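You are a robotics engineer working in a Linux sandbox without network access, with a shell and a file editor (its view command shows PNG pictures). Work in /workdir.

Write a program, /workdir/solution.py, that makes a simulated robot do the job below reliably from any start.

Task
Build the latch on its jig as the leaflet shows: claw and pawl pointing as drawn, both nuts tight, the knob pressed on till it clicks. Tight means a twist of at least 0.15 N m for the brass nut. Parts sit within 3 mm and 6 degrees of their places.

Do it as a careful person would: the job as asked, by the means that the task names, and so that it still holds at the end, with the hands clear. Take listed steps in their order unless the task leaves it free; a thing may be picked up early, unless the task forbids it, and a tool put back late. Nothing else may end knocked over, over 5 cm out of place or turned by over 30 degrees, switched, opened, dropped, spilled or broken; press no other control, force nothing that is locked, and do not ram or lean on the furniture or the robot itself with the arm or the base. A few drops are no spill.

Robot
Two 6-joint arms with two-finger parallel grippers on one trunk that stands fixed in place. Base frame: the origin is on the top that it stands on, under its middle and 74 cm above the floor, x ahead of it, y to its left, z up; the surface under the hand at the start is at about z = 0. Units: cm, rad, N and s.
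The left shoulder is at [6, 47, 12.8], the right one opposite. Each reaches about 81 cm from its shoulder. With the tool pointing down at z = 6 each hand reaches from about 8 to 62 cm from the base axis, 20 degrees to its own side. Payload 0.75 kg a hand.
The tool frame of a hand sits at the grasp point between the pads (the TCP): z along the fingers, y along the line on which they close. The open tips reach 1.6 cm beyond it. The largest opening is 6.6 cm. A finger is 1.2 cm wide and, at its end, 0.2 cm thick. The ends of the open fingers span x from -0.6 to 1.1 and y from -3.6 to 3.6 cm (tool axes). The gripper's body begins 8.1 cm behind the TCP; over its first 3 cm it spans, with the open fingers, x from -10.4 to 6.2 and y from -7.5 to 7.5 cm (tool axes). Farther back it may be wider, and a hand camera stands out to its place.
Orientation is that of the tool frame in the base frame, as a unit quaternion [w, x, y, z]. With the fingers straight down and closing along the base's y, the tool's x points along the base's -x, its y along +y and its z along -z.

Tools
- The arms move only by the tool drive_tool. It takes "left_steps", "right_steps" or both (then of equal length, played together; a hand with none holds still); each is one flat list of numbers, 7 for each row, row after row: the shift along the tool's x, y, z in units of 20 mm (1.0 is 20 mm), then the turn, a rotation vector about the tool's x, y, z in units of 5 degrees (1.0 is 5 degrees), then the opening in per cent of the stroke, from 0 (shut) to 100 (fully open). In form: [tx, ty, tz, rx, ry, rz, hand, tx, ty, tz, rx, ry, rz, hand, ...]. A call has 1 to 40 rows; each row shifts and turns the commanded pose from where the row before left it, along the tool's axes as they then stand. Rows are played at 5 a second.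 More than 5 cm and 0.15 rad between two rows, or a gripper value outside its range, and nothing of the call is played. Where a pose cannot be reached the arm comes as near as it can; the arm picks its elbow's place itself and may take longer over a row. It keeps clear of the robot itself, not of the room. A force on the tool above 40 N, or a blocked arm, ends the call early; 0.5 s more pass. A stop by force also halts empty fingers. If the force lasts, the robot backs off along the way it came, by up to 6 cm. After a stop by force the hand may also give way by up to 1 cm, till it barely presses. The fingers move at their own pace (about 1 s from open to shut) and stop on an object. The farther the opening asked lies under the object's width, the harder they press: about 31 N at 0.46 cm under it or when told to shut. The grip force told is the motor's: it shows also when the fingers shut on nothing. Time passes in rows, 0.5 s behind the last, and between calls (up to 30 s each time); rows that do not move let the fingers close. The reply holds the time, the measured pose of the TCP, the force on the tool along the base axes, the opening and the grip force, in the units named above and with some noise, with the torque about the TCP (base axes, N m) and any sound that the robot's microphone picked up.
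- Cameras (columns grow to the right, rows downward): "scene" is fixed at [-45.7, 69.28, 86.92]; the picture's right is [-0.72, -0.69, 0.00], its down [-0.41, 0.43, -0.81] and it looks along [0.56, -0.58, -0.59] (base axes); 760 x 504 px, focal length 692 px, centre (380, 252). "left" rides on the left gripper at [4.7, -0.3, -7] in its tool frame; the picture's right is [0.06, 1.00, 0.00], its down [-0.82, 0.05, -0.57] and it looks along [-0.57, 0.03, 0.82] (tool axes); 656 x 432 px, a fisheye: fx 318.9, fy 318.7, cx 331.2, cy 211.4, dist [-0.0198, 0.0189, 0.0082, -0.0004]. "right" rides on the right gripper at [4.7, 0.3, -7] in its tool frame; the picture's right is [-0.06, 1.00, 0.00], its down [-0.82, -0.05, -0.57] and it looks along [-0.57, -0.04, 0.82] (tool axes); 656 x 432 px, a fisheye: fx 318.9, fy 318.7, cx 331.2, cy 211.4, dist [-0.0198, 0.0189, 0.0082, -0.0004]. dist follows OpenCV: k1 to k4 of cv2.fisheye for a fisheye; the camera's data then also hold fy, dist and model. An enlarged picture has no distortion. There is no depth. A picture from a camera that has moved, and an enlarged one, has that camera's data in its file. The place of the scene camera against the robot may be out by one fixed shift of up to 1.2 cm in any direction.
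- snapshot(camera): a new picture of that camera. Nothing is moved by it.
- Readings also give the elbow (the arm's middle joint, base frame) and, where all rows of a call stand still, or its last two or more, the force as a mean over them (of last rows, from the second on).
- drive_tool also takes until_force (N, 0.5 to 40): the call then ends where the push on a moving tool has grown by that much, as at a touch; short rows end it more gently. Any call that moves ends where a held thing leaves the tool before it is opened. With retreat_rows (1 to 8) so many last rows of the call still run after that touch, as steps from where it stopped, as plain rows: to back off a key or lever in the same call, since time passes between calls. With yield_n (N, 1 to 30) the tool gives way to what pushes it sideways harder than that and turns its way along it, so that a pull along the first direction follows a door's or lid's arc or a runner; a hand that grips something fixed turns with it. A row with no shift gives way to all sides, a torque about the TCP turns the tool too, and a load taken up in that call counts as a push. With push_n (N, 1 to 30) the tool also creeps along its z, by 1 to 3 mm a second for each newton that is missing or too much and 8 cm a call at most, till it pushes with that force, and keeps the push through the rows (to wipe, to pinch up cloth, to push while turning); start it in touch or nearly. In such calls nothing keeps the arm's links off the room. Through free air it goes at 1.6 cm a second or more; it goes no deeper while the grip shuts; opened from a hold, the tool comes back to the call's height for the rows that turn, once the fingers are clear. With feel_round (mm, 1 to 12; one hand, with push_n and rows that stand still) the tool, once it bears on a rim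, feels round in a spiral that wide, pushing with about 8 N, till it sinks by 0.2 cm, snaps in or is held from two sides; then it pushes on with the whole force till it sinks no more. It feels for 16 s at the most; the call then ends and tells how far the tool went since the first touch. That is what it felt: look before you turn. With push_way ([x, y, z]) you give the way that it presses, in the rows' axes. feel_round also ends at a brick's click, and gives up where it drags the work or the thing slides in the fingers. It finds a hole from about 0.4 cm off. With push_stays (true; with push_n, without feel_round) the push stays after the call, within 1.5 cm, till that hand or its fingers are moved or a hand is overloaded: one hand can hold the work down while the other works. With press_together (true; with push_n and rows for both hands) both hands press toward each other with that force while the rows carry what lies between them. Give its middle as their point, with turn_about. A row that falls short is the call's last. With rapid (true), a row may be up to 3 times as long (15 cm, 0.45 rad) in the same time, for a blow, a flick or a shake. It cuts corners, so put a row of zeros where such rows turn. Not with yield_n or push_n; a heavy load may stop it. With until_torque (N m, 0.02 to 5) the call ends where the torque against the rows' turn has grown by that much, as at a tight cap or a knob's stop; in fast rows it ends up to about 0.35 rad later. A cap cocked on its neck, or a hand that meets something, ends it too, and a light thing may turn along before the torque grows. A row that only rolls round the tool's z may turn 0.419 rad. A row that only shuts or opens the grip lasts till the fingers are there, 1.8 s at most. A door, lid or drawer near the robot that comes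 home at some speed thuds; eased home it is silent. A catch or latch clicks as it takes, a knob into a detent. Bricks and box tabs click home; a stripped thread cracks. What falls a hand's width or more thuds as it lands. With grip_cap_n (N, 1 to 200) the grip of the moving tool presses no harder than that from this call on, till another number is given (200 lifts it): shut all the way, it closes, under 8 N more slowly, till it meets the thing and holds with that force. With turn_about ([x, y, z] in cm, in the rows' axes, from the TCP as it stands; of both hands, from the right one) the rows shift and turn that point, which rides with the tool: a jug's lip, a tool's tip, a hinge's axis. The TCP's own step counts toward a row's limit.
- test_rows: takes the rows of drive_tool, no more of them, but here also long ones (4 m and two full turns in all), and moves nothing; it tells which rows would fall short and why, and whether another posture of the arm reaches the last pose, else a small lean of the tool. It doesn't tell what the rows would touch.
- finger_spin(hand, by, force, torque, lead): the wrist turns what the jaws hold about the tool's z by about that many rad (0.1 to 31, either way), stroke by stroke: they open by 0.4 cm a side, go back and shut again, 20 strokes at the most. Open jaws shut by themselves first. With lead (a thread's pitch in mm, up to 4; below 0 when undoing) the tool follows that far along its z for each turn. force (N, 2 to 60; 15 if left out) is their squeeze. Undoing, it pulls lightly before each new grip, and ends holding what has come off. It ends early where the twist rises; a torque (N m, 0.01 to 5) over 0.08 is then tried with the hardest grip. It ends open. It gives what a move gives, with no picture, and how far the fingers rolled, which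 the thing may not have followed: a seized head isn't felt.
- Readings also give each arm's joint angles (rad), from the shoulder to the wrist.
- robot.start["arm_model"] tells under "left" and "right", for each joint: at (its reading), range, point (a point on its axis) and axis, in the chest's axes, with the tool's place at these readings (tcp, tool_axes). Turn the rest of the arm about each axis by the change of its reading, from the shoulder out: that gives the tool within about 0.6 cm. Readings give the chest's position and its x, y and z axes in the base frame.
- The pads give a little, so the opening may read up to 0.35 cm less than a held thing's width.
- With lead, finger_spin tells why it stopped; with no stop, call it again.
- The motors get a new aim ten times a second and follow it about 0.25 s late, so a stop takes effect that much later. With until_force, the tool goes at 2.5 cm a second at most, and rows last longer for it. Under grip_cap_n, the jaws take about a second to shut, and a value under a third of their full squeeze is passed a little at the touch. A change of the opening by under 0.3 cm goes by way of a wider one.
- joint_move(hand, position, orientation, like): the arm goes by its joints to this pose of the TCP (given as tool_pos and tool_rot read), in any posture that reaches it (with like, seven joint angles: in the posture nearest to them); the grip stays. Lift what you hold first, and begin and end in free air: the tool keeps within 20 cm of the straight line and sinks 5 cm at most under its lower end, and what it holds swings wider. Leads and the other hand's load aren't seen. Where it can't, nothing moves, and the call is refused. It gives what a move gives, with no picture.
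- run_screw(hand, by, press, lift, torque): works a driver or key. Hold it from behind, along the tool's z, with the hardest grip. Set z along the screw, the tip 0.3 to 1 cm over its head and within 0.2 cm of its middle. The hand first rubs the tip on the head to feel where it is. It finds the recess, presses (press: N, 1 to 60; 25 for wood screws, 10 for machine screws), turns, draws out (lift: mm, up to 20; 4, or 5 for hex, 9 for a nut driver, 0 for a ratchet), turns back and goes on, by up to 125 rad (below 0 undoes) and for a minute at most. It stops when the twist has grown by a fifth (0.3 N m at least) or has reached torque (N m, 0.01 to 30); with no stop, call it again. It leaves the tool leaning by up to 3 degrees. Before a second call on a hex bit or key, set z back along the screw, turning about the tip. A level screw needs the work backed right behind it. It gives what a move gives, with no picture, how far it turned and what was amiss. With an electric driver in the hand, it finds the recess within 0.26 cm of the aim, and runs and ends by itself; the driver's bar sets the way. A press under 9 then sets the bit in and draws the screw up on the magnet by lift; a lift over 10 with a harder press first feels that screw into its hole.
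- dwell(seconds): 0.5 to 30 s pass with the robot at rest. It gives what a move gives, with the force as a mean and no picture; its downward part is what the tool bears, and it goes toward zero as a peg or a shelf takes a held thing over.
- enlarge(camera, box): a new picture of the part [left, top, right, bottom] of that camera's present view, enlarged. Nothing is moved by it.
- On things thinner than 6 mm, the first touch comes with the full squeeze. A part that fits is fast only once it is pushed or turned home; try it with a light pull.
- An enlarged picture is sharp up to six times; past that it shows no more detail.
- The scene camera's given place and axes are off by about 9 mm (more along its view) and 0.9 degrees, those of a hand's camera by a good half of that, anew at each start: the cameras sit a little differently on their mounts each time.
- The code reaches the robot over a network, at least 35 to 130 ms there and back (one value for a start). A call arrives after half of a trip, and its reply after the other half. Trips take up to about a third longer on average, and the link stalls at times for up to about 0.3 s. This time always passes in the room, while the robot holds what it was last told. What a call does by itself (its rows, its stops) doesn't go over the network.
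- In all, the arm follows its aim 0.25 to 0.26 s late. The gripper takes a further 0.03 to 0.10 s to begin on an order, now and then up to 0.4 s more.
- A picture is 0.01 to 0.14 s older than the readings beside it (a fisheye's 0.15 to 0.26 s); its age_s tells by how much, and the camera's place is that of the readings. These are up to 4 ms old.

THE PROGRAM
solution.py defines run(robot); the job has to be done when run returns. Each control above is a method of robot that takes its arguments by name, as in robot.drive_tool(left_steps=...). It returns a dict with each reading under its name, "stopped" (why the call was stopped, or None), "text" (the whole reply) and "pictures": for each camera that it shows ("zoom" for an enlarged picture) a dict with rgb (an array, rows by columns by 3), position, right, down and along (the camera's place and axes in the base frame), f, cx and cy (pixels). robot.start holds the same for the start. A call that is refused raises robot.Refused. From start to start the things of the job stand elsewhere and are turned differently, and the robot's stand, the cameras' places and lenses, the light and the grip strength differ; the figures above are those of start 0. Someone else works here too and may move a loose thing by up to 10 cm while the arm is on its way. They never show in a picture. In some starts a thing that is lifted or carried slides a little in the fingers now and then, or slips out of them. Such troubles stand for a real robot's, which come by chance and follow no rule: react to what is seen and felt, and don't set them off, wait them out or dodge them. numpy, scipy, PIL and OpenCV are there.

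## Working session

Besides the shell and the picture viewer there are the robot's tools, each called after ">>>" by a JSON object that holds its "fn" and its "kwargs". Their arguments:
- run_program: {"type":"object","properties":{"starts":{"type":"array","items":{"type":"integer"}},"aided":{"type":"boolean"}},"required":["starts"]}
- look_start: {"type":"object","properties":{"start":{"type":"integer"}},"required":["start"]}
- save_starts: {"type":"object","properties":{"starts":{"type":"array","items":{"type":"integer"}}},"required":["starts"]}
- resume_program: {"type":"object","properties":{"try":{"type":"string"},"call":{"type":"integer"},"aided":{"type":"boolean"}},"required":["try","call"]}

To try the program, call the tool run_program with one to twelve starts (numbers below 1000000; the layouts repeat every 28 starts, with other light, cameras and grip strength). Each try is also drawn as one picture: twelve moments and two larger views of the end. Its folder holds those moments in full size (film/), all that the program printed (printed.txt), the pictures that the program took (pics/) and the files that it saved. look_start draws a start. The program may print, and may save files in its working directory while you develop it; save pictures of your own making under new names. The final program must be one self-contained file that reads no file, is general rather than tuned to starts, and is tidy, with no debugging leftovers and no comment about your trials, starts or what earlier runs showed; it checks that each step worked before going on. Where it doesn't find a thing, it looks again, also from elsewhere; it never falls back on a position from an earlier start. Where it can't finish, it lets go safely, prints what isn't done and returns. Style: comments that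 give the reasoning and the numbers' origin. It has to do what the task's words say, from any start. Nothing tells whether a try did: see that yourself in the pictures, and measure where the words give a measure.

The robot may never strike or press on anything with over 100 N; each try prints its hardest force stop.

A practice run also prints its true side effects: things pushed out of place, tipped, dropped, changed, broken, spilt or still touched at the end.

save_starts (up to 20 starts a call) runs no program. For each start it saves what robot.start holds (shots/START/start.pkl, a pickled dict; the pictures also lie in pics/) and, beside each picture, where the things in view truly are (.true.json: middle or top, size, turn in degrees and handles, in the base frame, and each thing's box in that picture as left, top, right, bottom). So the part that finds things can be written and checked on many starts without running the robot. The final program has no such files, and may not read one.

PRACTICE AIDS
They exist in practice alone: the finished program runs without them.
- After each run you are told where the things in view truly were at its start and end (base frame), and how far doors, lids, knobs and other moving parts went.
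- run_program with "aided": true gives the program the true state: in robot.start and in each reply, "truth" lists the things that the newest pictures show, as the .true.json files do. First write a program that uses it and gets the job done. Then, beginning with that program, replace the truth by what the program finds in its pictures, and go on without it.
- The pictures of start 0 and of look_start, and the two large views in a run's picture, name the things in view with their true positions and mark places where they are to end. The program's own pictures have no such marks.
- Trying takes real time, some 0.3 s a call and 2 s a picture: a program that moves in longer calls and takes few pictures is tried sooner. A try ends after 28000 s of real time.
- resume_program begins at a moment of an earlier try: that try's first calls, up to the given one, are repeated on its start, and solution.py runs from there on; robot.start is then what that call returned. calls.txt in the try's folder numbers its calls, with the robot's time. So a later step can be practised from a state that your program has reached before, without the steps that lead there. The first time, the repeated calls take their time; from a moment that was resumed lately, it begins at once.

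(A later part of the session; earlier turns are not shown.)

```bash
cd /workdir; cat src/g_find.py src/b_shapes.py; cat dev/log.py dev/full.py
```

```text
# ----------------------------------------------------------------------------------------------
# Finding the things: patches of the right colour say where to try a shape, its edges say whether it is there.
# ----------------------------------------------------------------------------------------------
class Kind(NamedTuple):
    colour: str
    count: int
    period: float = 360.0  # the turn after which it looks the same; 0 if it is round
    propped: bool = False  # it may lie on a rest, or lean on one


KINDS = {  # each before those that it may lie on
    'jig': Kind('grey', 1), 'bracket': Kind('grey', 1, propped=True), 'strap': Kind('blue', 1, 180, True),
    'bracket rest': Kind('grey', 1, 180), 'pawl': Kind('grey', 1), 'claw': Kind('brass', 1),
    'bolt': Kind('grey', 2, 60), 'nut': Kind('brass', 2, 0), 'knob': Kind('red', 1, 0),
}
TABLE = (20, 640, -620, 520)  # x from, to, y from, to: all of it that the arms can reach


def turns(kind, step):
    period = KINDS[kind].period
    return np.arange(0, period, step) if period else [0.0]


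def lying_doubt(kind, mm, degrees):
    """How well a thing on the table is known: its place and turn by so much, its height and lean by its kind."""
    height, lean = (5.0, 6.0) if KINDS[kind].propped else (0.1, 0.15)
    return (mm, mm, height), (lean, lean, degrees if KINDS[kind].period else 0.1)


def fills(view, body, colour, blind):
    """Whether the body's visible outline holds its colour, with little more of that round it."""
    scale = view.scale(apply(body.T, body.shape.middle()))
    outline, mask = view.silhouette(body), view.colours()[colour][~blind]
    inside, round_it = outline[~blind], (grown(outline, 4 * scale) & ~grown(outline, 1.5 * scale))[~blind]
    return (inside.sum() > 0.3 * outline.sum() and mask[inside].mean() > 0.5
            and mask[round_it].sum() < 0.3 * round_it.sum())


class Finder(Room):
    jig = None

    def known(self, kind):
        return [thing for thing in self.things if thing.kind == kind]

    def missing(self, kinds):
        return [kind for kind in kinds if len(self.known(kind)) < KINDS[kind].count]

    def add(self, kind, T, mm, degrees):
        thing = Thing(kind)
        self.filter.put(thing, None, T, mm, degrees)
        self.things.append(thing)
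        return thing

    def blind(self, arm, view, bodies):
        """The pixels that show these bodies, the robot, or nothing of the table."""
        mask = np.zeros(view.size[::-1], np.uint8)
        other = self.other(arm)
        for ball in np.vstack([MAST, arm.foot(), other.foot(), other.balls(other.q, STROKE)[0]]):
            point = apply(inv(view.T), ball[:3])
            if point[2] > 1.5 * ball[3] and view.inside(view.pixels(point), -600):
                cv2.circle(mask, view.pixels(point).astype(int).tolist(), int(view.f * ball[3] / point[2]), 1, -1)
        x, y, _ = view.on_level(np.indices(view.size).T).transpose(2, 0, 1)
        mask = (mask > 0) | (x < TABLE[0] - 40) | (x > TABLE[1] + 40) | (y < TABLE[2] - 40) | (y > TABLE[3] + 40)
        for foot in self.arms:
            mask |= np.hypot(x - foot.shoulder[0], y - foot.shoulder[1]) < 115
        for body in bodies:
            mask |= grown(view.silhouette(body), 20 if body.shape is SHAPES['leaflet'] else 5)
        return mask

    def try_patch(self, arm, view, kind, pixels, blind):
        """Fit the kind's shape to a patch; returns its pose, or None if it is something else."""
        shape, others = SHAPES[kind], self.in_front(arm)
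        height = shape.middle()[2] + REST_HEIGHT / 2 * KINDS[kind].propped
        centre = view.on_level(pixels.mean(0), height)
        guesses = [shift(*centre) @ turn('z', angle) @ shift(*-shape.middle())
                   for angle in turns(kind, np.clip(400 / shape.radius(), 5, 15))]
        if not 0.3 < len(pixels) / max(view.silhouette(Body(shape, guesses[0])).sum(), 1) < 3.5:
            return None
        doubt = spread(guesses[0], shape.middle(), (10, 10, 0.01), 1)
        traces = []
        for _, T in likeliest(view, shape, guesses, doubt, 0.7 * shape.radius() * view.scale(centre), others)[:4]:
            # The camera's own place may be out, so even what lies flat gets some freedom.
            mm, degrees = np.hypot(lying_doubt(kind, 3, 4), [[self.unsure(arm)], [self.unsure(arm) / 5]])
            traces.append(fit(view, Body(shape, T), T, spread(T, shape.middle(), mm, degrees), others, 9))
        best = max(traces, key=Trace.support)
        # The less of it there is to see, the better that has to fit.
        convincing = best.shown > 0.45 and best.support() > 0.55 + 0.45 * (1 - best.shown)
        if convincing and fills(view, best.body, KINDS[kind].colour, blind):
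            return best.body.T
        return None

    def unsure(self, arm):
        """How far (mm) this arm's picture of the table may be out."""
        J = (adjoint(inv(pose(arm.T[:3, 3] * (1, 1, 0)))) @ self.filter.slopes(arm))[:3]
        return math.sqrt(np.trace(J @ self.filter.P @ J.T) / 3)

    def recognise(self, arm, view, kinds):
        """Add the things of these kinds that the picture shows and that are not known yet."""
        blind = self.blind(arm, view, self.in_front(arm))
        for kind in self.missing(kinds):
            mask = (view.colours()[KINDS[kind].colour] & ~blind).astype(np.uint8)
            count, labels, stats, _ = cv2.connectedComponentsWithStats(cv2.morphologyEx(mask, cv2.MORPH_OPEN, None))
            for label in np.flatnonzero(stats[1:, cv2.CC_STAT_AREA] > 80) + 1:
                T = self.try_patch(arm, view, kind, np.argwhere(labels == label)[:, ::-1], blind)
                if T is None:
                    continue
                if not KINDS[kind].propped:
                    middle = SHAPES[kind].middle()
                    place = view.on_level(view.project(apply(T, middle)), middle[2])
                    T = shift(*place) @ turn('z', yaw_of(T)) @ shift(*-middle)
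                thing = self.add(kind, T, *lying_doubt(kind, 3 + 2 * self.unsure(arm), 3 + self.unsure(arm) / 4))
                if not self.see(arm, view, thing):
                    self.things.remove(thing)
                elif kind == 'strap' and not self.known('strap rest'):  # all but hidden under it
                    self.add('strap rest', shift(*thing.T[:2, 3], 0) @ turn('z', yaw_of(thing.T)), 1, 1)
                blind = self.blind(arm, view, self.in_front(arm))
                if not self.missing([kind]):
                    break

    def survey(self, kinds, near, afresh=False):
        """Look over the table, outwards from that point, till these kinds are all there."""
        x0, x1, y0, y1 = TABLE
        cells = np.insert(np.mgrid[x0 + 30:x1 - 50:40, y0 + 50:y1 - 100:40].reshape(2, -1).T, 2, 0.0, axis=1)
        for x, y, radius in [(0, 0, 70)] + [(*arm.shoulder[:2], 120) for arm in self.arms]:
            cells = cells[np.hypot(cells[:, 0] - x, cells[:, 1] - y) > radius]
        for leaflet in self.known('leaflet'):
            x, y, _ = apply(inv(leaflet.T), cells).T
            cells = cells[(np.abs(x) > 220) | (y < -15)]
        while len(cells) and self.missing(kinds):
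            distances = cdist(cells, cells)
            best = ((distances < 150).sum(1) - np.linalg.norm(cells - near, axis=1) / 15).argmax()
            unseen = distances[best] > 70
            for arm in self.arms[::1 if cells[best, 1] > -20 else -1]:
                posture = self.viewpoint(arm, cells[best], *((330, (35, 25, 45)) if afresh else (400, (10, 20, 30))))
                if posture is not None:
                    self.travel(arm, posture)
                    view = self.picture(arm, cells[best], 200)
                    for jig in self.known('jig'):
                        self.see(arm, view, jig)
                    self.recognise(arm, view, KINDS if self.known('leaflet') else kinds)
                    # A place counts as seen if a part there would not be cut by the fingers or the picture's rim.
                    margin = 35 * view.scale(cells[best])
                    covered = grown(view.silhouette(Body(fingers_shape(arm.opening), arm.T)), margin)
                    pixels = view.project(cells)
                    x, y = np.clip(pixels, 0, view.size - 1).astype(int).T
                    unseen &= ~view.inside(pixels, margin) | covered[y, x]
                    break
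            cells = cells[unseen]

    def learn_arm(self, arm, jig):
        """Pictures of the jig from three sides tell this arm's errors apart."""
        x, y, _ = jig.middle() - arm.shoulder
        facing, seen = math.degrees(math.atan2(y, x)), 0
        for distance, side in ((320, 0), (230, -45), (230, 45), (260, 0), (260, -25), (260, 25)):
            posture = self.viewpoint(arm, jig.middle(), distance, (30, 40, 20), facing + side + np.array([-15, 0, 15]))
            if posture is not None:
                self.travel(arm, posture)
                seen += self.see(arm, self.picture(arm, jig.middle(), 100), jig, least=0.65)
            if seen == 3:
                return
        if seen < 2:
            raise Trouble(f'the {arm.side} hand cannot make out the jig')

    def find_leaflet(self, leaflet):
        """The leaflet matters as an obstacle only, so it is fitted on its own, whole in one picture."""
        guess, shape = leaflet.T, leaflet.shape
        doubt = spread(guess, (0, 0, 0), (20, 40, 1), (0.7, 0.7, 3))
        for arm in self.arms[::1 if guess[1, 3] > -30 else -1]:
            posture = self.viewpoint(arm, leaflet.middle(), 400, (55, 45, 65), range(-50, 51, 10))
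            if posture is not None:
                self.travel(arm, posture)
                view = self.picture(arm, leaflet.middle(), 300)
                trace = locate(view, shape, guess, doubt, self.in_front(arm)[-1:])
                if trace.support() > 0.7:
                    leaflet.local = trace.body.T
                    return

    def get_bearings(self):
        for arm in self.arms[::-1]:
            self.park(arm)
            if not self.see_fingers(arm):
                self.travel(arm, arm.tucked(0.4))
                self.see_fingers(arm)
        for afresh in (False, True):
            self.survey(['jig'], near=(330, 0, 0), afresh=afresh)
        if not self.known('jig'):
            raise Trouble('the jig is not to be found')
        self.jig = self.known('jig')[0]
        if not self.known('leaflet'):
            self.add('leaflet', self.jig.T @ shift(0, 125, 0), 1, 1)  # it stands behind the jig
        for arm in self.arms:
            self.learn_arm(arm, self.jig)
        self.find_leaflet(self.known('leaflet')[0])
        self.find_parts(self.jig.middle())

    def find_parts(self, near):
        for afresh in (False, True):
            self.survey([kind for kind in KINDS if kind != 'bracket rest'], near, afresh)

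    def look_again(self, thing, stray):
        """Look for a thing near its place from other sides; says whether it is there."""
        middle = thing.middle()
        for arm, slants in itertools.product(self.arms[::1 if middle[1] > 0 else -1], ((10, 20), (35, 45, 25))):
            posture = self.viewpoint(arm, middle, 200, slants)
            if posture is not None:
                self.travel(arm, posture)
                view = self.picture(arm, middle, 90)
                self.see(arm, view, self.jig)
                if self.see(arm, view, thing, least=0.65, stray=stray):
                    return True
        return False


# ----------------------------------------------------------------------------------------------
# The things of the job. The sizes were measured in hand-camera pictures from several sides.
# Every part is drawn as it lies in the leaflet's view from above: x to the right, y to the back.
# ----------------------------------------------------------------------------------------------
PIVOTS = np.array([(-34.05, -3.5), (34.05, 3.5)])  # the pawl's bolt and the claw's bolt
POCKET_FLOOR, JIG_TOP = 22.0, 30.4
HEAD, SHOULDER, BOLT_LENGTH = 8.0, 19.7, 37.0
SHEET, LEVER, STRAP = 2.9, 8.4, 4.0  # thickness of the bracket, of pawl and claw, of the strap
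PIN, PIN_TOP = (-18.4, 28.3), 20.2
NUT_HEIGHT, KNOB_HEIGHT = 15.9, 26.0
FLANGE = shift(0, 53.6, 0) @ turn('x', 66.3)  # x along the flange, y up its outer face, z into it
REST_HEIGHT = 12.0
TIP = 14.5  # how far the fingers' ends lie beyond the TCP


def jig_shape():
    corners = ((51.2, -21.6, -90), (51.2, 42.4, 0), (-51.2, 42.4, 90), (-51.2, -21.6, 180))
    top = np.concatenate([circle(x, y, 3.7, 12, first)[:4] for x, y, first in corners])
    base = plate(box(-74.7, 74.7, -49.2, 49.9), -0.2, 10.7, 0.9)
    base.weight[base.edges[:, :, 2].max(1) < 2] *= 0.3  # its foot is lost in its own shadow
    shape = base + plate(box(-54.9, 54.9, -25.4, 46.1), 10.7, POCKET_FLOOR).trusted(0.4)
    shape += plate(top, POCKET_FLOOR, JIG_TOP, 0, [circle(x, y, 11.8, 6) for x, y in PIVOTS], crease=0.5)
    shape += plate(box(-43.15, 37.15, -46.8, -30.7), 10.7, 10.71, crease=1.0)  # the label
    for x in (-66.15, 66.15):
        for y in (-39.65, 40.25):
            shape += turned([(5.2, 10.7), (5.2, 14.8), (4.6, 15.4)], x, y, 16).trusted(0.3)
    return shape


def bracket_shape():
    outline = [(-49.6, 52.0), (-46.8, 44.3), (-47.9, 37.4), (-52.9, 32.3), (-59.8, 30.3), (-65.9, 30.3),
               (-65.8, 24.3), (-46.9, -14.4), (-41.9, -18.5), (20.0, -51.4), (26.0, -51.6), (26.9, -48.7),
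               (21.9, -40.8), (22.8, -32.6), (30.0, -27.5), (39.0, -30.3), (46.3, -40.6), (52.2, -43.5),
               (59.0, -41.4), (58.8, -33.5), (30.1, 52.2)]
    holes = [circle(*PIVOTS[0], 6.84), circle(*PIVOTS[1], 5.9), circle(-28.9, 19.5, 3.15, 16),
             circle(-18.8, 4.4, 3.15, 16), circle(50.1, -34.5, 4.1, 16)]
    hook = [(-0.5, 1.2), (13.4, 1.2), (13.4, 11.3), (5.6, 11.3), (5.6, 16.2), (8.1, 16.2), (8.1, 20), (-0.5, 20)]
    return (plate(outline, 0, SHEET, 0.35, holes)
            + plate(box(-49.9, 29.7, 1, 18.9), 0, 2.4, 0.3).at(FLANGE).trusted(0.6)
            + plate(hook, 0, 2.3, 0.3).at(shift(42.5, 8.6, 0) @ turn('z', 107.5) @ turn('x', 102)).trusted(0.3))


def pawl_shape():
    outline = [(-25.4, 22.3), (-10.7, -1.2), (-8.3, -6.7), (-3.6, -10.0), (2.2, -10.4), (45.3, -2.1),
               (45.0, 3.7), (7.3, 11.1), (-11.2, 33.3), (-19.2, 37.2), (-26.9, 31.3)]
    return (plate(outline, 0, LEVER, 0.55, [circle(0, 0, 5.8)], crease=0.6)
            + turned([(2.95, LEVER), (2.95, PIN_TOP - 0.9), (2.05, PIN_TOP)], *PIN, corners=20, crease=0.6))


def claw_shape():
    outline = [(-20, -2), (-15, -7), (-17, -29), (-13, -43), (-8, -43), (-7, -20), (-2, -15.5), (6, -15.5),
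               (11, -20), (11, -38), (15.9, -38), (18, -17), (8.1, -1.5), (7.6, 3.1), (4.9, 6.6), (0.6, 8.2),
               (-2.9, 7.5), (-5.7, 5.7), (-6.9, 4), (-21, 4)]
    return plate(outline, 0, LEVER, 0.55, [circle(0, 0, 5.8)])


def strap_shape():
    half = np.linalg.norm(PIVOTS[1])
    outline = np.r_[circle(half, 0, 9.5, 12, -90)[:7], circle(-half, 0, 9.5, 12, 90)[:7]]
    return plate(outline, 0, STRAP, 0.55, [circle(-half, 0, 4.5), circle(half, 0, 4.5)])


def rest_shape(length):
    """Two bars and the low link between them, on which the bracket or the strap lies ready."""
    return (plate(box(-30, -20, -length / 2, length / 2), 0, REST_HEIGHT, 0.4)
            + plate(box(20, 30, -length / 2, length / 2), 0, REST_HEIGHT, 0.4)
            + plate(box(-20, 20, -5, 5), 0, 6, 0.4).trusted(0.3))


def leaflet_shape():
    """The board, leaning back from the middle of its foot. The unseen ribs make its face an obstacle."""
    ribs = [plate(box(-200, 200, y, y + 27), -1.5, -1).trusted(0) for y in range(27, 270, 54)]
    return sum(ribs, plate(box(-210, 210, 0, 297), -2, 0, crease=1.0)).at(shift(0, 0, 4) @ turn('x', 61.5))


def fingers_shape(opening, slack=0.0):
    """Both fingers in the tool's frame, each grown by slack. Only their wedges are true to size."""
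    wedge = [(-26, -15.85, 16.95, 3.95, 19.0), (TIP, -1.2, 8.8, -0.15, 1.55)]  # z, x from, to, y from, to
    root = [(-62, -18, 22, 7.5, 27), (-54, -24, 29, 7, 27), (-46, -23, 30, 6, 26), (-38, -20, 21, 5.2, 23), wedge[0]]
    fingers = []
    for side, (levels, trust) in itertools.product((1, -1), ((wedge, 1), (root, 0))):
        outlines = [box(x0 - slack, x1 + slack, *sorted(side * (opening / 2 + y) for y in (y0 - slack, y1 + slack)))
                    for _, x0, x1, y0, y1 in levels]
        fingers.append(loft(outlines, [level[0] + slack for level in levels], 0.5).trusted(trust))
    shape = sum(fingers[1:], fingers[0])
    shape.weight[shape.edges[:, :, 2].max(1) < -20] = 0
    return shape


SHAPES = {
    'leaflet': leaflet_shape(), 'bracket rest': rest_shape(60), 'strap rest': rest_shape(40),
    'jig': jig_shape(), 'bracket': bracket_shape(), 'pawl': pawl_shape(), 'claw': claw_shape(), 'strap': strap_shape(),
    'bolt': plate(circle(0, 0, 10.97, 6), 0, HEAD, 0.55, crease=0.6) + turned(
        [(5.38, HEAD), (5.38, SHOULDER - 1.35), (3.97, SHOULDER), (3.97, BOLT_LENGTH - 1.1), (2.87, BOLT_LENGTH)],
        crease=0.6),
    'nut': turned([(9.4, 0), (10.25, 1), (10.25, NUT_HEIGHT - 1), (9.4, NUT_HEIGHT)], crease=0.5) + turned(
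        [(5.1, 0), (4.4, 0.7), (4.4, NUT_HEIGHT - 0.7), (5.1, NUT_HEIGHT)], bore=True, crease=0.5),
    'knob': turned([(7.35, 0), (7.95, 0.6), (7.95, 14), (9.17, 18.2), (9.17, 23), (7, KNOB_HEIGHT)]),
}


# ---- dev tail
import pickle, time, os
np.set_printoptions(precision=2, suppress=True, linewidth=170)
T0 = time.time()
DEV = dict(n=0, last=None, robot=None, clock=0, truth=None)
def say(*a):
    with open('log.txt', 'a') as f: print('%5.0f' % DEV['clock'], *a, file=f)
def overlay(view, name):
    im = view.rgb.copy()
    for at, good in view.marks:
        for p, g in zip(at, good): cv2.circle(im, (int(p[0]*16), int(p[1]*16)), 10, (0,255,0) if g else (255,0,255), -1, cv2.LINE_AA, 4)
    cv2.imwrite(name, im[..., ::-1], [cv2.IMWRITE_JPEG_QUALITY, 85])
def marks(t):
    at, _ = t.place()
    return at, (np.clip(2.5*t.strength,0,1)*(np.abs(t.misses()) < max(1.1, 0.3*t.scale)) > .5) if hasattr(t,'strength') else np.zeros(len(at),bool)
_locate = locate
def locate(view, shape, expected, cov, others=()):
    t = _locate(view, shape, expected, cov, others)
    DEV.setdefault('all', []).append((t, t.support(), surprise(expected, t.body.T, cov), apply(t.body.T, shape.middle()) - apply(expected, shape.middle()), np.degrees(twist(t.body.T @ inv(expected))[3:]), inv(view.T) @ t.body.T))
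    return t
_observe = Filter.observe
def observe(self, arm, view, thing, others=(), least=0.55, stray=None):
    DEV['all'] = []
    ok = _observe(self, arm, view, thing, others, least, stray)
    t, sup, sur, d, r, DEV['frozen'] = DEV['all'][-1 if DEV.pop('strayed', 0) or not ok else 0]; DEV['all'] = []
    if t.shown < .05: return ok
    if ok:
        t = Trace(view, Body(thing.shape, thing.T), [o for o in others if o is not thing])
        if len(t.points): t.search(2.5)
    else: t.body.T = view.T @ DEV['frozen']
    if not hasattr(view, 'no'): DEV['n'] += 1; view.no = DEV['n']; view.marks = []
    if len(t.points): view.marks.append(marks(t))
    if DEV.get('save', True): overlay(view, 'v%03d.jpg' % view.no)
    say('  v%d %s %s %s sup %.2f shown %.2f sur %.0f' % (view.no, arm.side[0], thing.kind, 'ok' if ok else 'NO', sup, t.shown, sur), d, r, 'post %.2f' % t.support() if ok else '', true_of(thing))
    return ok
Filter.observe = observe
def dump(room, name):
    pickle.dump(dict(things=[(t.kind, t.T) for t in room.things], errors={a.side: a.errors for a in room.arms}, q={a.side: a.q for a in room.arms}), open(name, 'wb'))

def note(*a):
    if a[0] == 'STRAYED': DEV['strayed'] = 1
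    say(*[('%.2f' % x if isinstance(x, float) else x) for x in a])
class Counting:
    def __init__(self, robot): self._r = robot; self.start = robot.start; self.n = 0
    def __getattr__(self, name):
        if name == 'Refused': return self._r.Refused
        f = getattr(self._r, name)
        def g(**kw):
            self.n += 1
            try: r = f(**kw)
            except Exception as e: say('  ! REFUSED', name, e); raise
            if 'clock' in r: DEV['clock'] = r['clock']
            if 'truth' in r: DEV['truth'] = r['truth']
            if name != 'test_rows' and (r['stopped'] or any(w in r['text'] for w in ('click', 'thud', 'sound', 'short', 'crack', 'heard'))): say('  ! call', self.n, name, r['stopped'], '|', ' / '.join(l for l in r['text'].split('\n') if not l.startswith(('left_', 'right_', 'chest', 'clock')))[:300])
            return r
        return g
class _P(pickle.Pickler):
    def persistent_id(self, o):
        if isinstance(o, Counting): return 'robot'
        if isinstance(o, type) and globals().get(o.__name__) is o and o.__module__ == Thing.__module__: return 'class ' + o.__name__
        for k, v in SHAPES.items():
            if o is v: return 'shape ' + k
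def checkpoint(room, name):
    import resource
    say('CHECKPOINT', name, 'call', room.robot.n, 'wall %.0f cpu %.0f rss %d MB' % (time.time() - T0, time.process_time(), resource.getrusage(0).ru_maxrss / 1024))
    with open('cp_%s.pkl' % name.replace(' ', '_'), 'wb') as f: _P(f).dump((room, room.robot.n))
def restore(path, robot):
    class U(pickle.Unpickler):
        def persistent_load(self, pid):
            return robot if pid == 'robot' else globals()[pid[6:]] if pid.startswith('class') else SHAPES[pid[6:]]
    room, n = U(open(path, 'rb')).load(); robot.n = n
    return room
NAMES = {'latch bracket': 'bracket', 'pivot bolt': 'bolt', 'forked claw': 'claw', 'latch pawl': 'pawl', 'cover strap': 'strap', 'brass nut': 'nut', 'release knob': 'knob'}
def true_of(thing):
    c = [(np.array(t['centre']) * 10 - thing.middle(), t) for t in DEV['truth'] or [] if NAMES.get(t['name']) == thing.kind]
    if not c: return ''
    d, t = min(c, key=lambda p: np.linalg.norm(p[0]))
    return '| true %s yaw %.0f tilt %.0f' % (np.round(d, 1), wrap(t['yaw'] - yaw_of(thing.T), KINDS[thing.kind].period or 1e-9), t['tilt'])
_run = run
def run(robot):
    import traceback
    try: _run(Counting(robot))
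    except Exception as e:
        say(traceback.format_exc()); print(repr(e))
    say('END wall %.0f cpu %.0f' % (time.time() - T0, time.process_time()))
```

```bash
cd /workdir; ls runs | tail -30; for s in 1; do grep -n "left nut" runs/021_start$s/log.txt | head; done; awk '/PLAN left nut/{c++} c==1' runs/021_start1/log.txt | head -90
```

```text
012_start6
012_start8
013_start12
013_start6
014_start6
015_start6
015_start7
015_start9
016_start10
016_start12
016_start17
016_start26
016_start3
016_start6
017_start12
018_start12
019_start10
020_start12
021_start0
021_start1
021_start10
021_start14
021_start2
021_start20
021_start4
021_start5
021_start6
021_start7
021_start8
021_start9
496:  644 PLAN left nut left 0.87 0.00 0.14
573:  859 RECOVER Trouble('the left nut does not get tight')
597: 1097 PLAN left nut left 1.03 0.00 0.12
618: 1394 PLAN left nut left 0.89 0.00 0.14
640: 1769 RELAY left nut right 1.04 0.00 [205.   0.   0.]
658: 1823 PLAN left nut left 0.89 0.00 0.13
678: 2223 PLAN left nut left 0.89 0.00 0.17
803: 2354 RECOVER Trouble('the left nut does not go in')
825: 2686 PLAN left nut left 0.92 0.00 0.18
844: 2970 PLAN left nut left 0.96 0.00 0.20
  644 PLAN left nut left 0.87 0.00 0.14
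  661   v81 l nut ok sup 0.88 shown 1.00 sur 1 [-0.23  0.31  1.79] [-0.04  0.06  0.02] post 0.87 | true [-4.4 -2.4  0. ] yaw -0 tilt 0
  661 refound 0.19
  664 creep 28 [-0.12 -1.4   1.58]
  665 creep 20 [0.56 0.1  0.15]
  665   v82 l nut ok sup 0.95 shown 1.00 sur 5 [0.3  0.79 0.92] [-0.2   0.16  0.1 ] post 0.95 | true [-5.1 -3.1 -0. ] yaw 0 tilt 0
  667 creep 13 [ 0.04  0.87 -0.17]
  668 creep 8 [ 0.87 -0.75 -0.  ]
  669 creep 4 [ 0.05  0.55 -0.11]
  672 grip nut 19.30 20.50 [ 0.25  1.97  1.13 -0.    0.   -0.  ]
  674   v83 l nut ok sup 0.95 shown 0.90 sur 4 [1.48 1.01 1.17] [ 0.16 -0.11  0.05] post 0.95 | true [-5.3 -1.5 -0.2] yaw 0 tilt 1
  674 load nut 19.30 [-0.04  1.81 -0.78] [-0.26  0.11 -0.15]
  677   v84 l jig ok sup 0.93 shown 0.40 sur 1 [ 0.33  0.7  -0.1 ] [ 0.12 -0.04 -0.08] post 0.94 
  677   v84 l nut ok sup 0.83 shown 0.92 sur 4 [0.31 0.41 0.2 ] [-0.27  0.11  0.11] post 0.86 | true [-5.9 -2.5 -0.2] yaw -0 tilt 0
  677 load nut 19.30 [0.19 0.24 0.08] [ 0.12 -0.27 -0.05]
  680 creep 9.50 [ 0.71  0.96 -1.4 ]
  681 creep 7 [0.59 0.74 0.09]
  681   v85 l jig ok sup 0.94 shown 0.40 sur 1 [-0.11  0.19  0.15] [-0.01  0.04  0.01] post 0.91 
  681   v85 l nut ok sup 0.90 shown 0.91 sur 1 [-0.2   0.21  0.53] [ 0.04 -0.27 -0.1 ] post 0.87 | true [-5.9 -2.9 -0. ] yaw 0 tilt 0
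  681 load nut 19.30 [-0.   -0.14 -0.08] [-0.26  0.04  0.1 ]
  682 creep 5 [-1.04 -0.48  0.15]
  682 miss [1.16]
  683 creep 3.50 [-0.61 -0.9   0.24]
  683 miss [1.09]
  684 creep 2.50 [-0.46 -0.57 -0.45]
  684 miss [0.73]
  685 down 5.69 [-0.45 -0.87 -0.36] [ 1.8 -2.3  2.1]
  686 down 3.69 [-0.25 -1.06  1.24] [ 0.5 -1.4  2. ]
  687 down 1.19 [-0.07 -0.22 -1.05] [ 1.9 -2.7  1.6]
  688 down 0.00 [ 0.11  0.1  -0.96] [-1.5  2.7  2.9]
  688   v86 l jig ok sup 0.89 shown 0.38 sur 1 [ 0.11  0.13 -0.16] [-0.04  0.01 -0.08] post 0.89 
  688   v86 l nut ok sup 0.90 shown 0.88 sur 0 [0.2  0.32 0.13] [-0.04  0.1  -0.05] post 0.89 | true [-5.7 -2.4 -0.3] yaw 0 tilt 1
  688 load nut 19.30 [0.2  0.19 0.08] [ 0.1  -0.03  0.05]
  688 heights [6.71]
  688 before release [ 0.19  0.17  6.71 -0.22  0.28 60.24]
  688 ROLL -2.75 2.55 -0.66
  691   ! call 433 drive_tool stopped in row 3 (left hand): the torque grew by the amount asked; the commanded pose is now the measured one | left joints allow a turn about the tool's z of: [2.618, -3.316] / stopped in row 3 (left hand): the torque grew by the amount asked; the commanded pose is now the measured one
  693 tighten [ 0.15  0.22 -0.03] [ 3.5 -4.7  2.5] -0.32
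  694 tighten [ 0.14  0.2  -0.05] [ 2.6 -4.5  0.9] -0.27
  696 tighten [-0.12 -0.15 -0.02] [-7.1  9.5 -5.4] -0.23
  697 tighten [-0.14 -0.14 -0.04] [-6.8  9.4 -4.5] -0.19
  698 tighten [ 0.14  0.19 -0.06] [ 1.  -0.8 -0.4] -0.15
  700 tighten [-0.08 -0.12 -0.03] [-6.9  9.  -2.8] -0.11
  701 tighten [ 0.07  0.02 -0.03] [-1.8  2.3  0.5] -0.06
  702 tighten [ 0.04 -0.03  0.01] [ 1.5 -2.7  0.4] -0.03
  704 tighten [ 0.12 -0.01  0.02] [ 1.5 -3.7 -0.1] 0.02
  705 tighten [ 0.13  0.   -0.01] [ 2.6 -3.5  0.8] 0.05
  705 stroke 0.71 -0.06 [ 0.13  0.   -0.01] [ 2.6 -3.5  0.8] 19.50
  710 creep 0 [-0.23  0.22 -0.92]
  714 stroke 5.99 0.00 [ 0.07 -0.02  0.01] [ 1.3 -2.6  0. ] 19.00
  720 creep 0 [ 0.56 -0.53  0.22]
  725 stroke 11.27 0.00 [-0.13 -0.06 -0.03] [-0.2  1.8  0.5] 19.50
  731 creep 0 [ 0.35 -0.58  4.03]
  736 stroke 16.56 0.00 [0.1  0.11 0.01] [ 6.  -8.2  0. ] 18.90
  741 creep 0 [ 0.7  -0.33  4.93]
  746 stroke 21.85 0.00 [0.16 0.1  0.01] [ 2.2 -4.2  0.1] 19.20
  752 creep 0 [ 0.7  -0.76  7.13]
  757 stroke 27.14 0.00 [ 0.13  0.07 -0.03] [-2.7  3.8  0.5] 18.90
  762 creep 0 [-0.13 -1.13  6.62]
  767 stroke 32.43 0.00 [-0.06  0.02  0.02] [-4.   4.7  0.5] 20.10
  773 creep 0 [ 0.86 -0.52  2.7 ]
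  778 stroke 37.72 0.00 [-0.01  0.01  0.01] [-5.7  6.7  0.1] 20.40
  783 creep 0 [0.72 0.61 0.57]
  788 stroke 43.00 0.00 [ 0.19  0.01 -0.03] [ 0.4 -0.8  2.2] 19.10
  795 creep 0 [-0.11  0.78 -2.93]
  799 stroke 48.28 0.00 [-0.17 -0.13  0.01] [-4.6  6.1 -2.5] 20.40
  805 creep 0 [-0.02 -0.16 -2.13]
  810 stroke 53.56 0.00 [-0.11 -0.12 -0.04] [-5.5  8.6 -1.7] 20.50
  816 creep 0 [ 0.59  0.49 -1.03]
  820 stroke 58.85 0.00 [-0.17 -0.07  0.  ] [ 0.7 -0.4 -0.3] 19.00
  826 creep 0 [-0.9   0.89 -1.75]
  831 stroke 64.13 0.00 [ 0.03 -0.1  -0.01] [ 2.5 -3.   1.3] 20.10
  836 creep 0 [-0.77  0.69 -1.55]
  841 stroke 69.41 0.00 [ 0.16  0.07 -0.01] [ 2.3 -3.   0.5] 20.40
  847 creep 0 [ 0.31  0.13 -0.92]
  852 stroke 74.70 0.00 [0.12 0.16 0.02] [ 0.6 -1.1  0.2] 19.10
  857 creep 0 [ 0.8  -0.91 -0.09]
  859 RECOVER Trouble('the left nut does not get tight')
  870   v87 l nut ok sup 0.94 shown 0.95 sur 1 [ 0.67 -0.48  1.32] [-0.24  0.04  0.2 ] post 0.94 | true [-5.4 -2.9 -0.1] yaw -0 tilt 0
  870 refound 0.93
  873 creep 28 [-0.8   0.34 -5.19]
  874 creep 20 [ 0.73  0.11 -2.41]
  874   v88 l nut ok sup 0.95 shown 0.95 sur 0 [-0.18  0.17  0.64] [-0.09 -0.08  0.09] post 0.95 | true [-5.3 -2.9 -0.3] yaw 0 tilt 0
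  876 creep 13 [ 1.28  0.49 -0.99]
  878 creep 8 [ 0.74 -0.17 -1.61]
  878 creep 4 [0.51 0.54 1.1 ]
  881 grip nut 19.00 20.50 [ 1.01  0.08 -1.5  -0.    0.01  0.  ]
  881 before release [ -0.37  -1.12   6.68   0.38  -0.04 100.94]
  881 ROLL -2.75 2.55 0.32
  883   ! call 533 drive_tool stopped in row 3 (left hand): the torque grew by the amount asked; the commanded pose is now the measured one | left joints allow a turn about the tool's z of: [3.665, -2.269] / stopped in row 3 (left hand): the torque grew by the amount asked; the commanded pose is now the measured one
```

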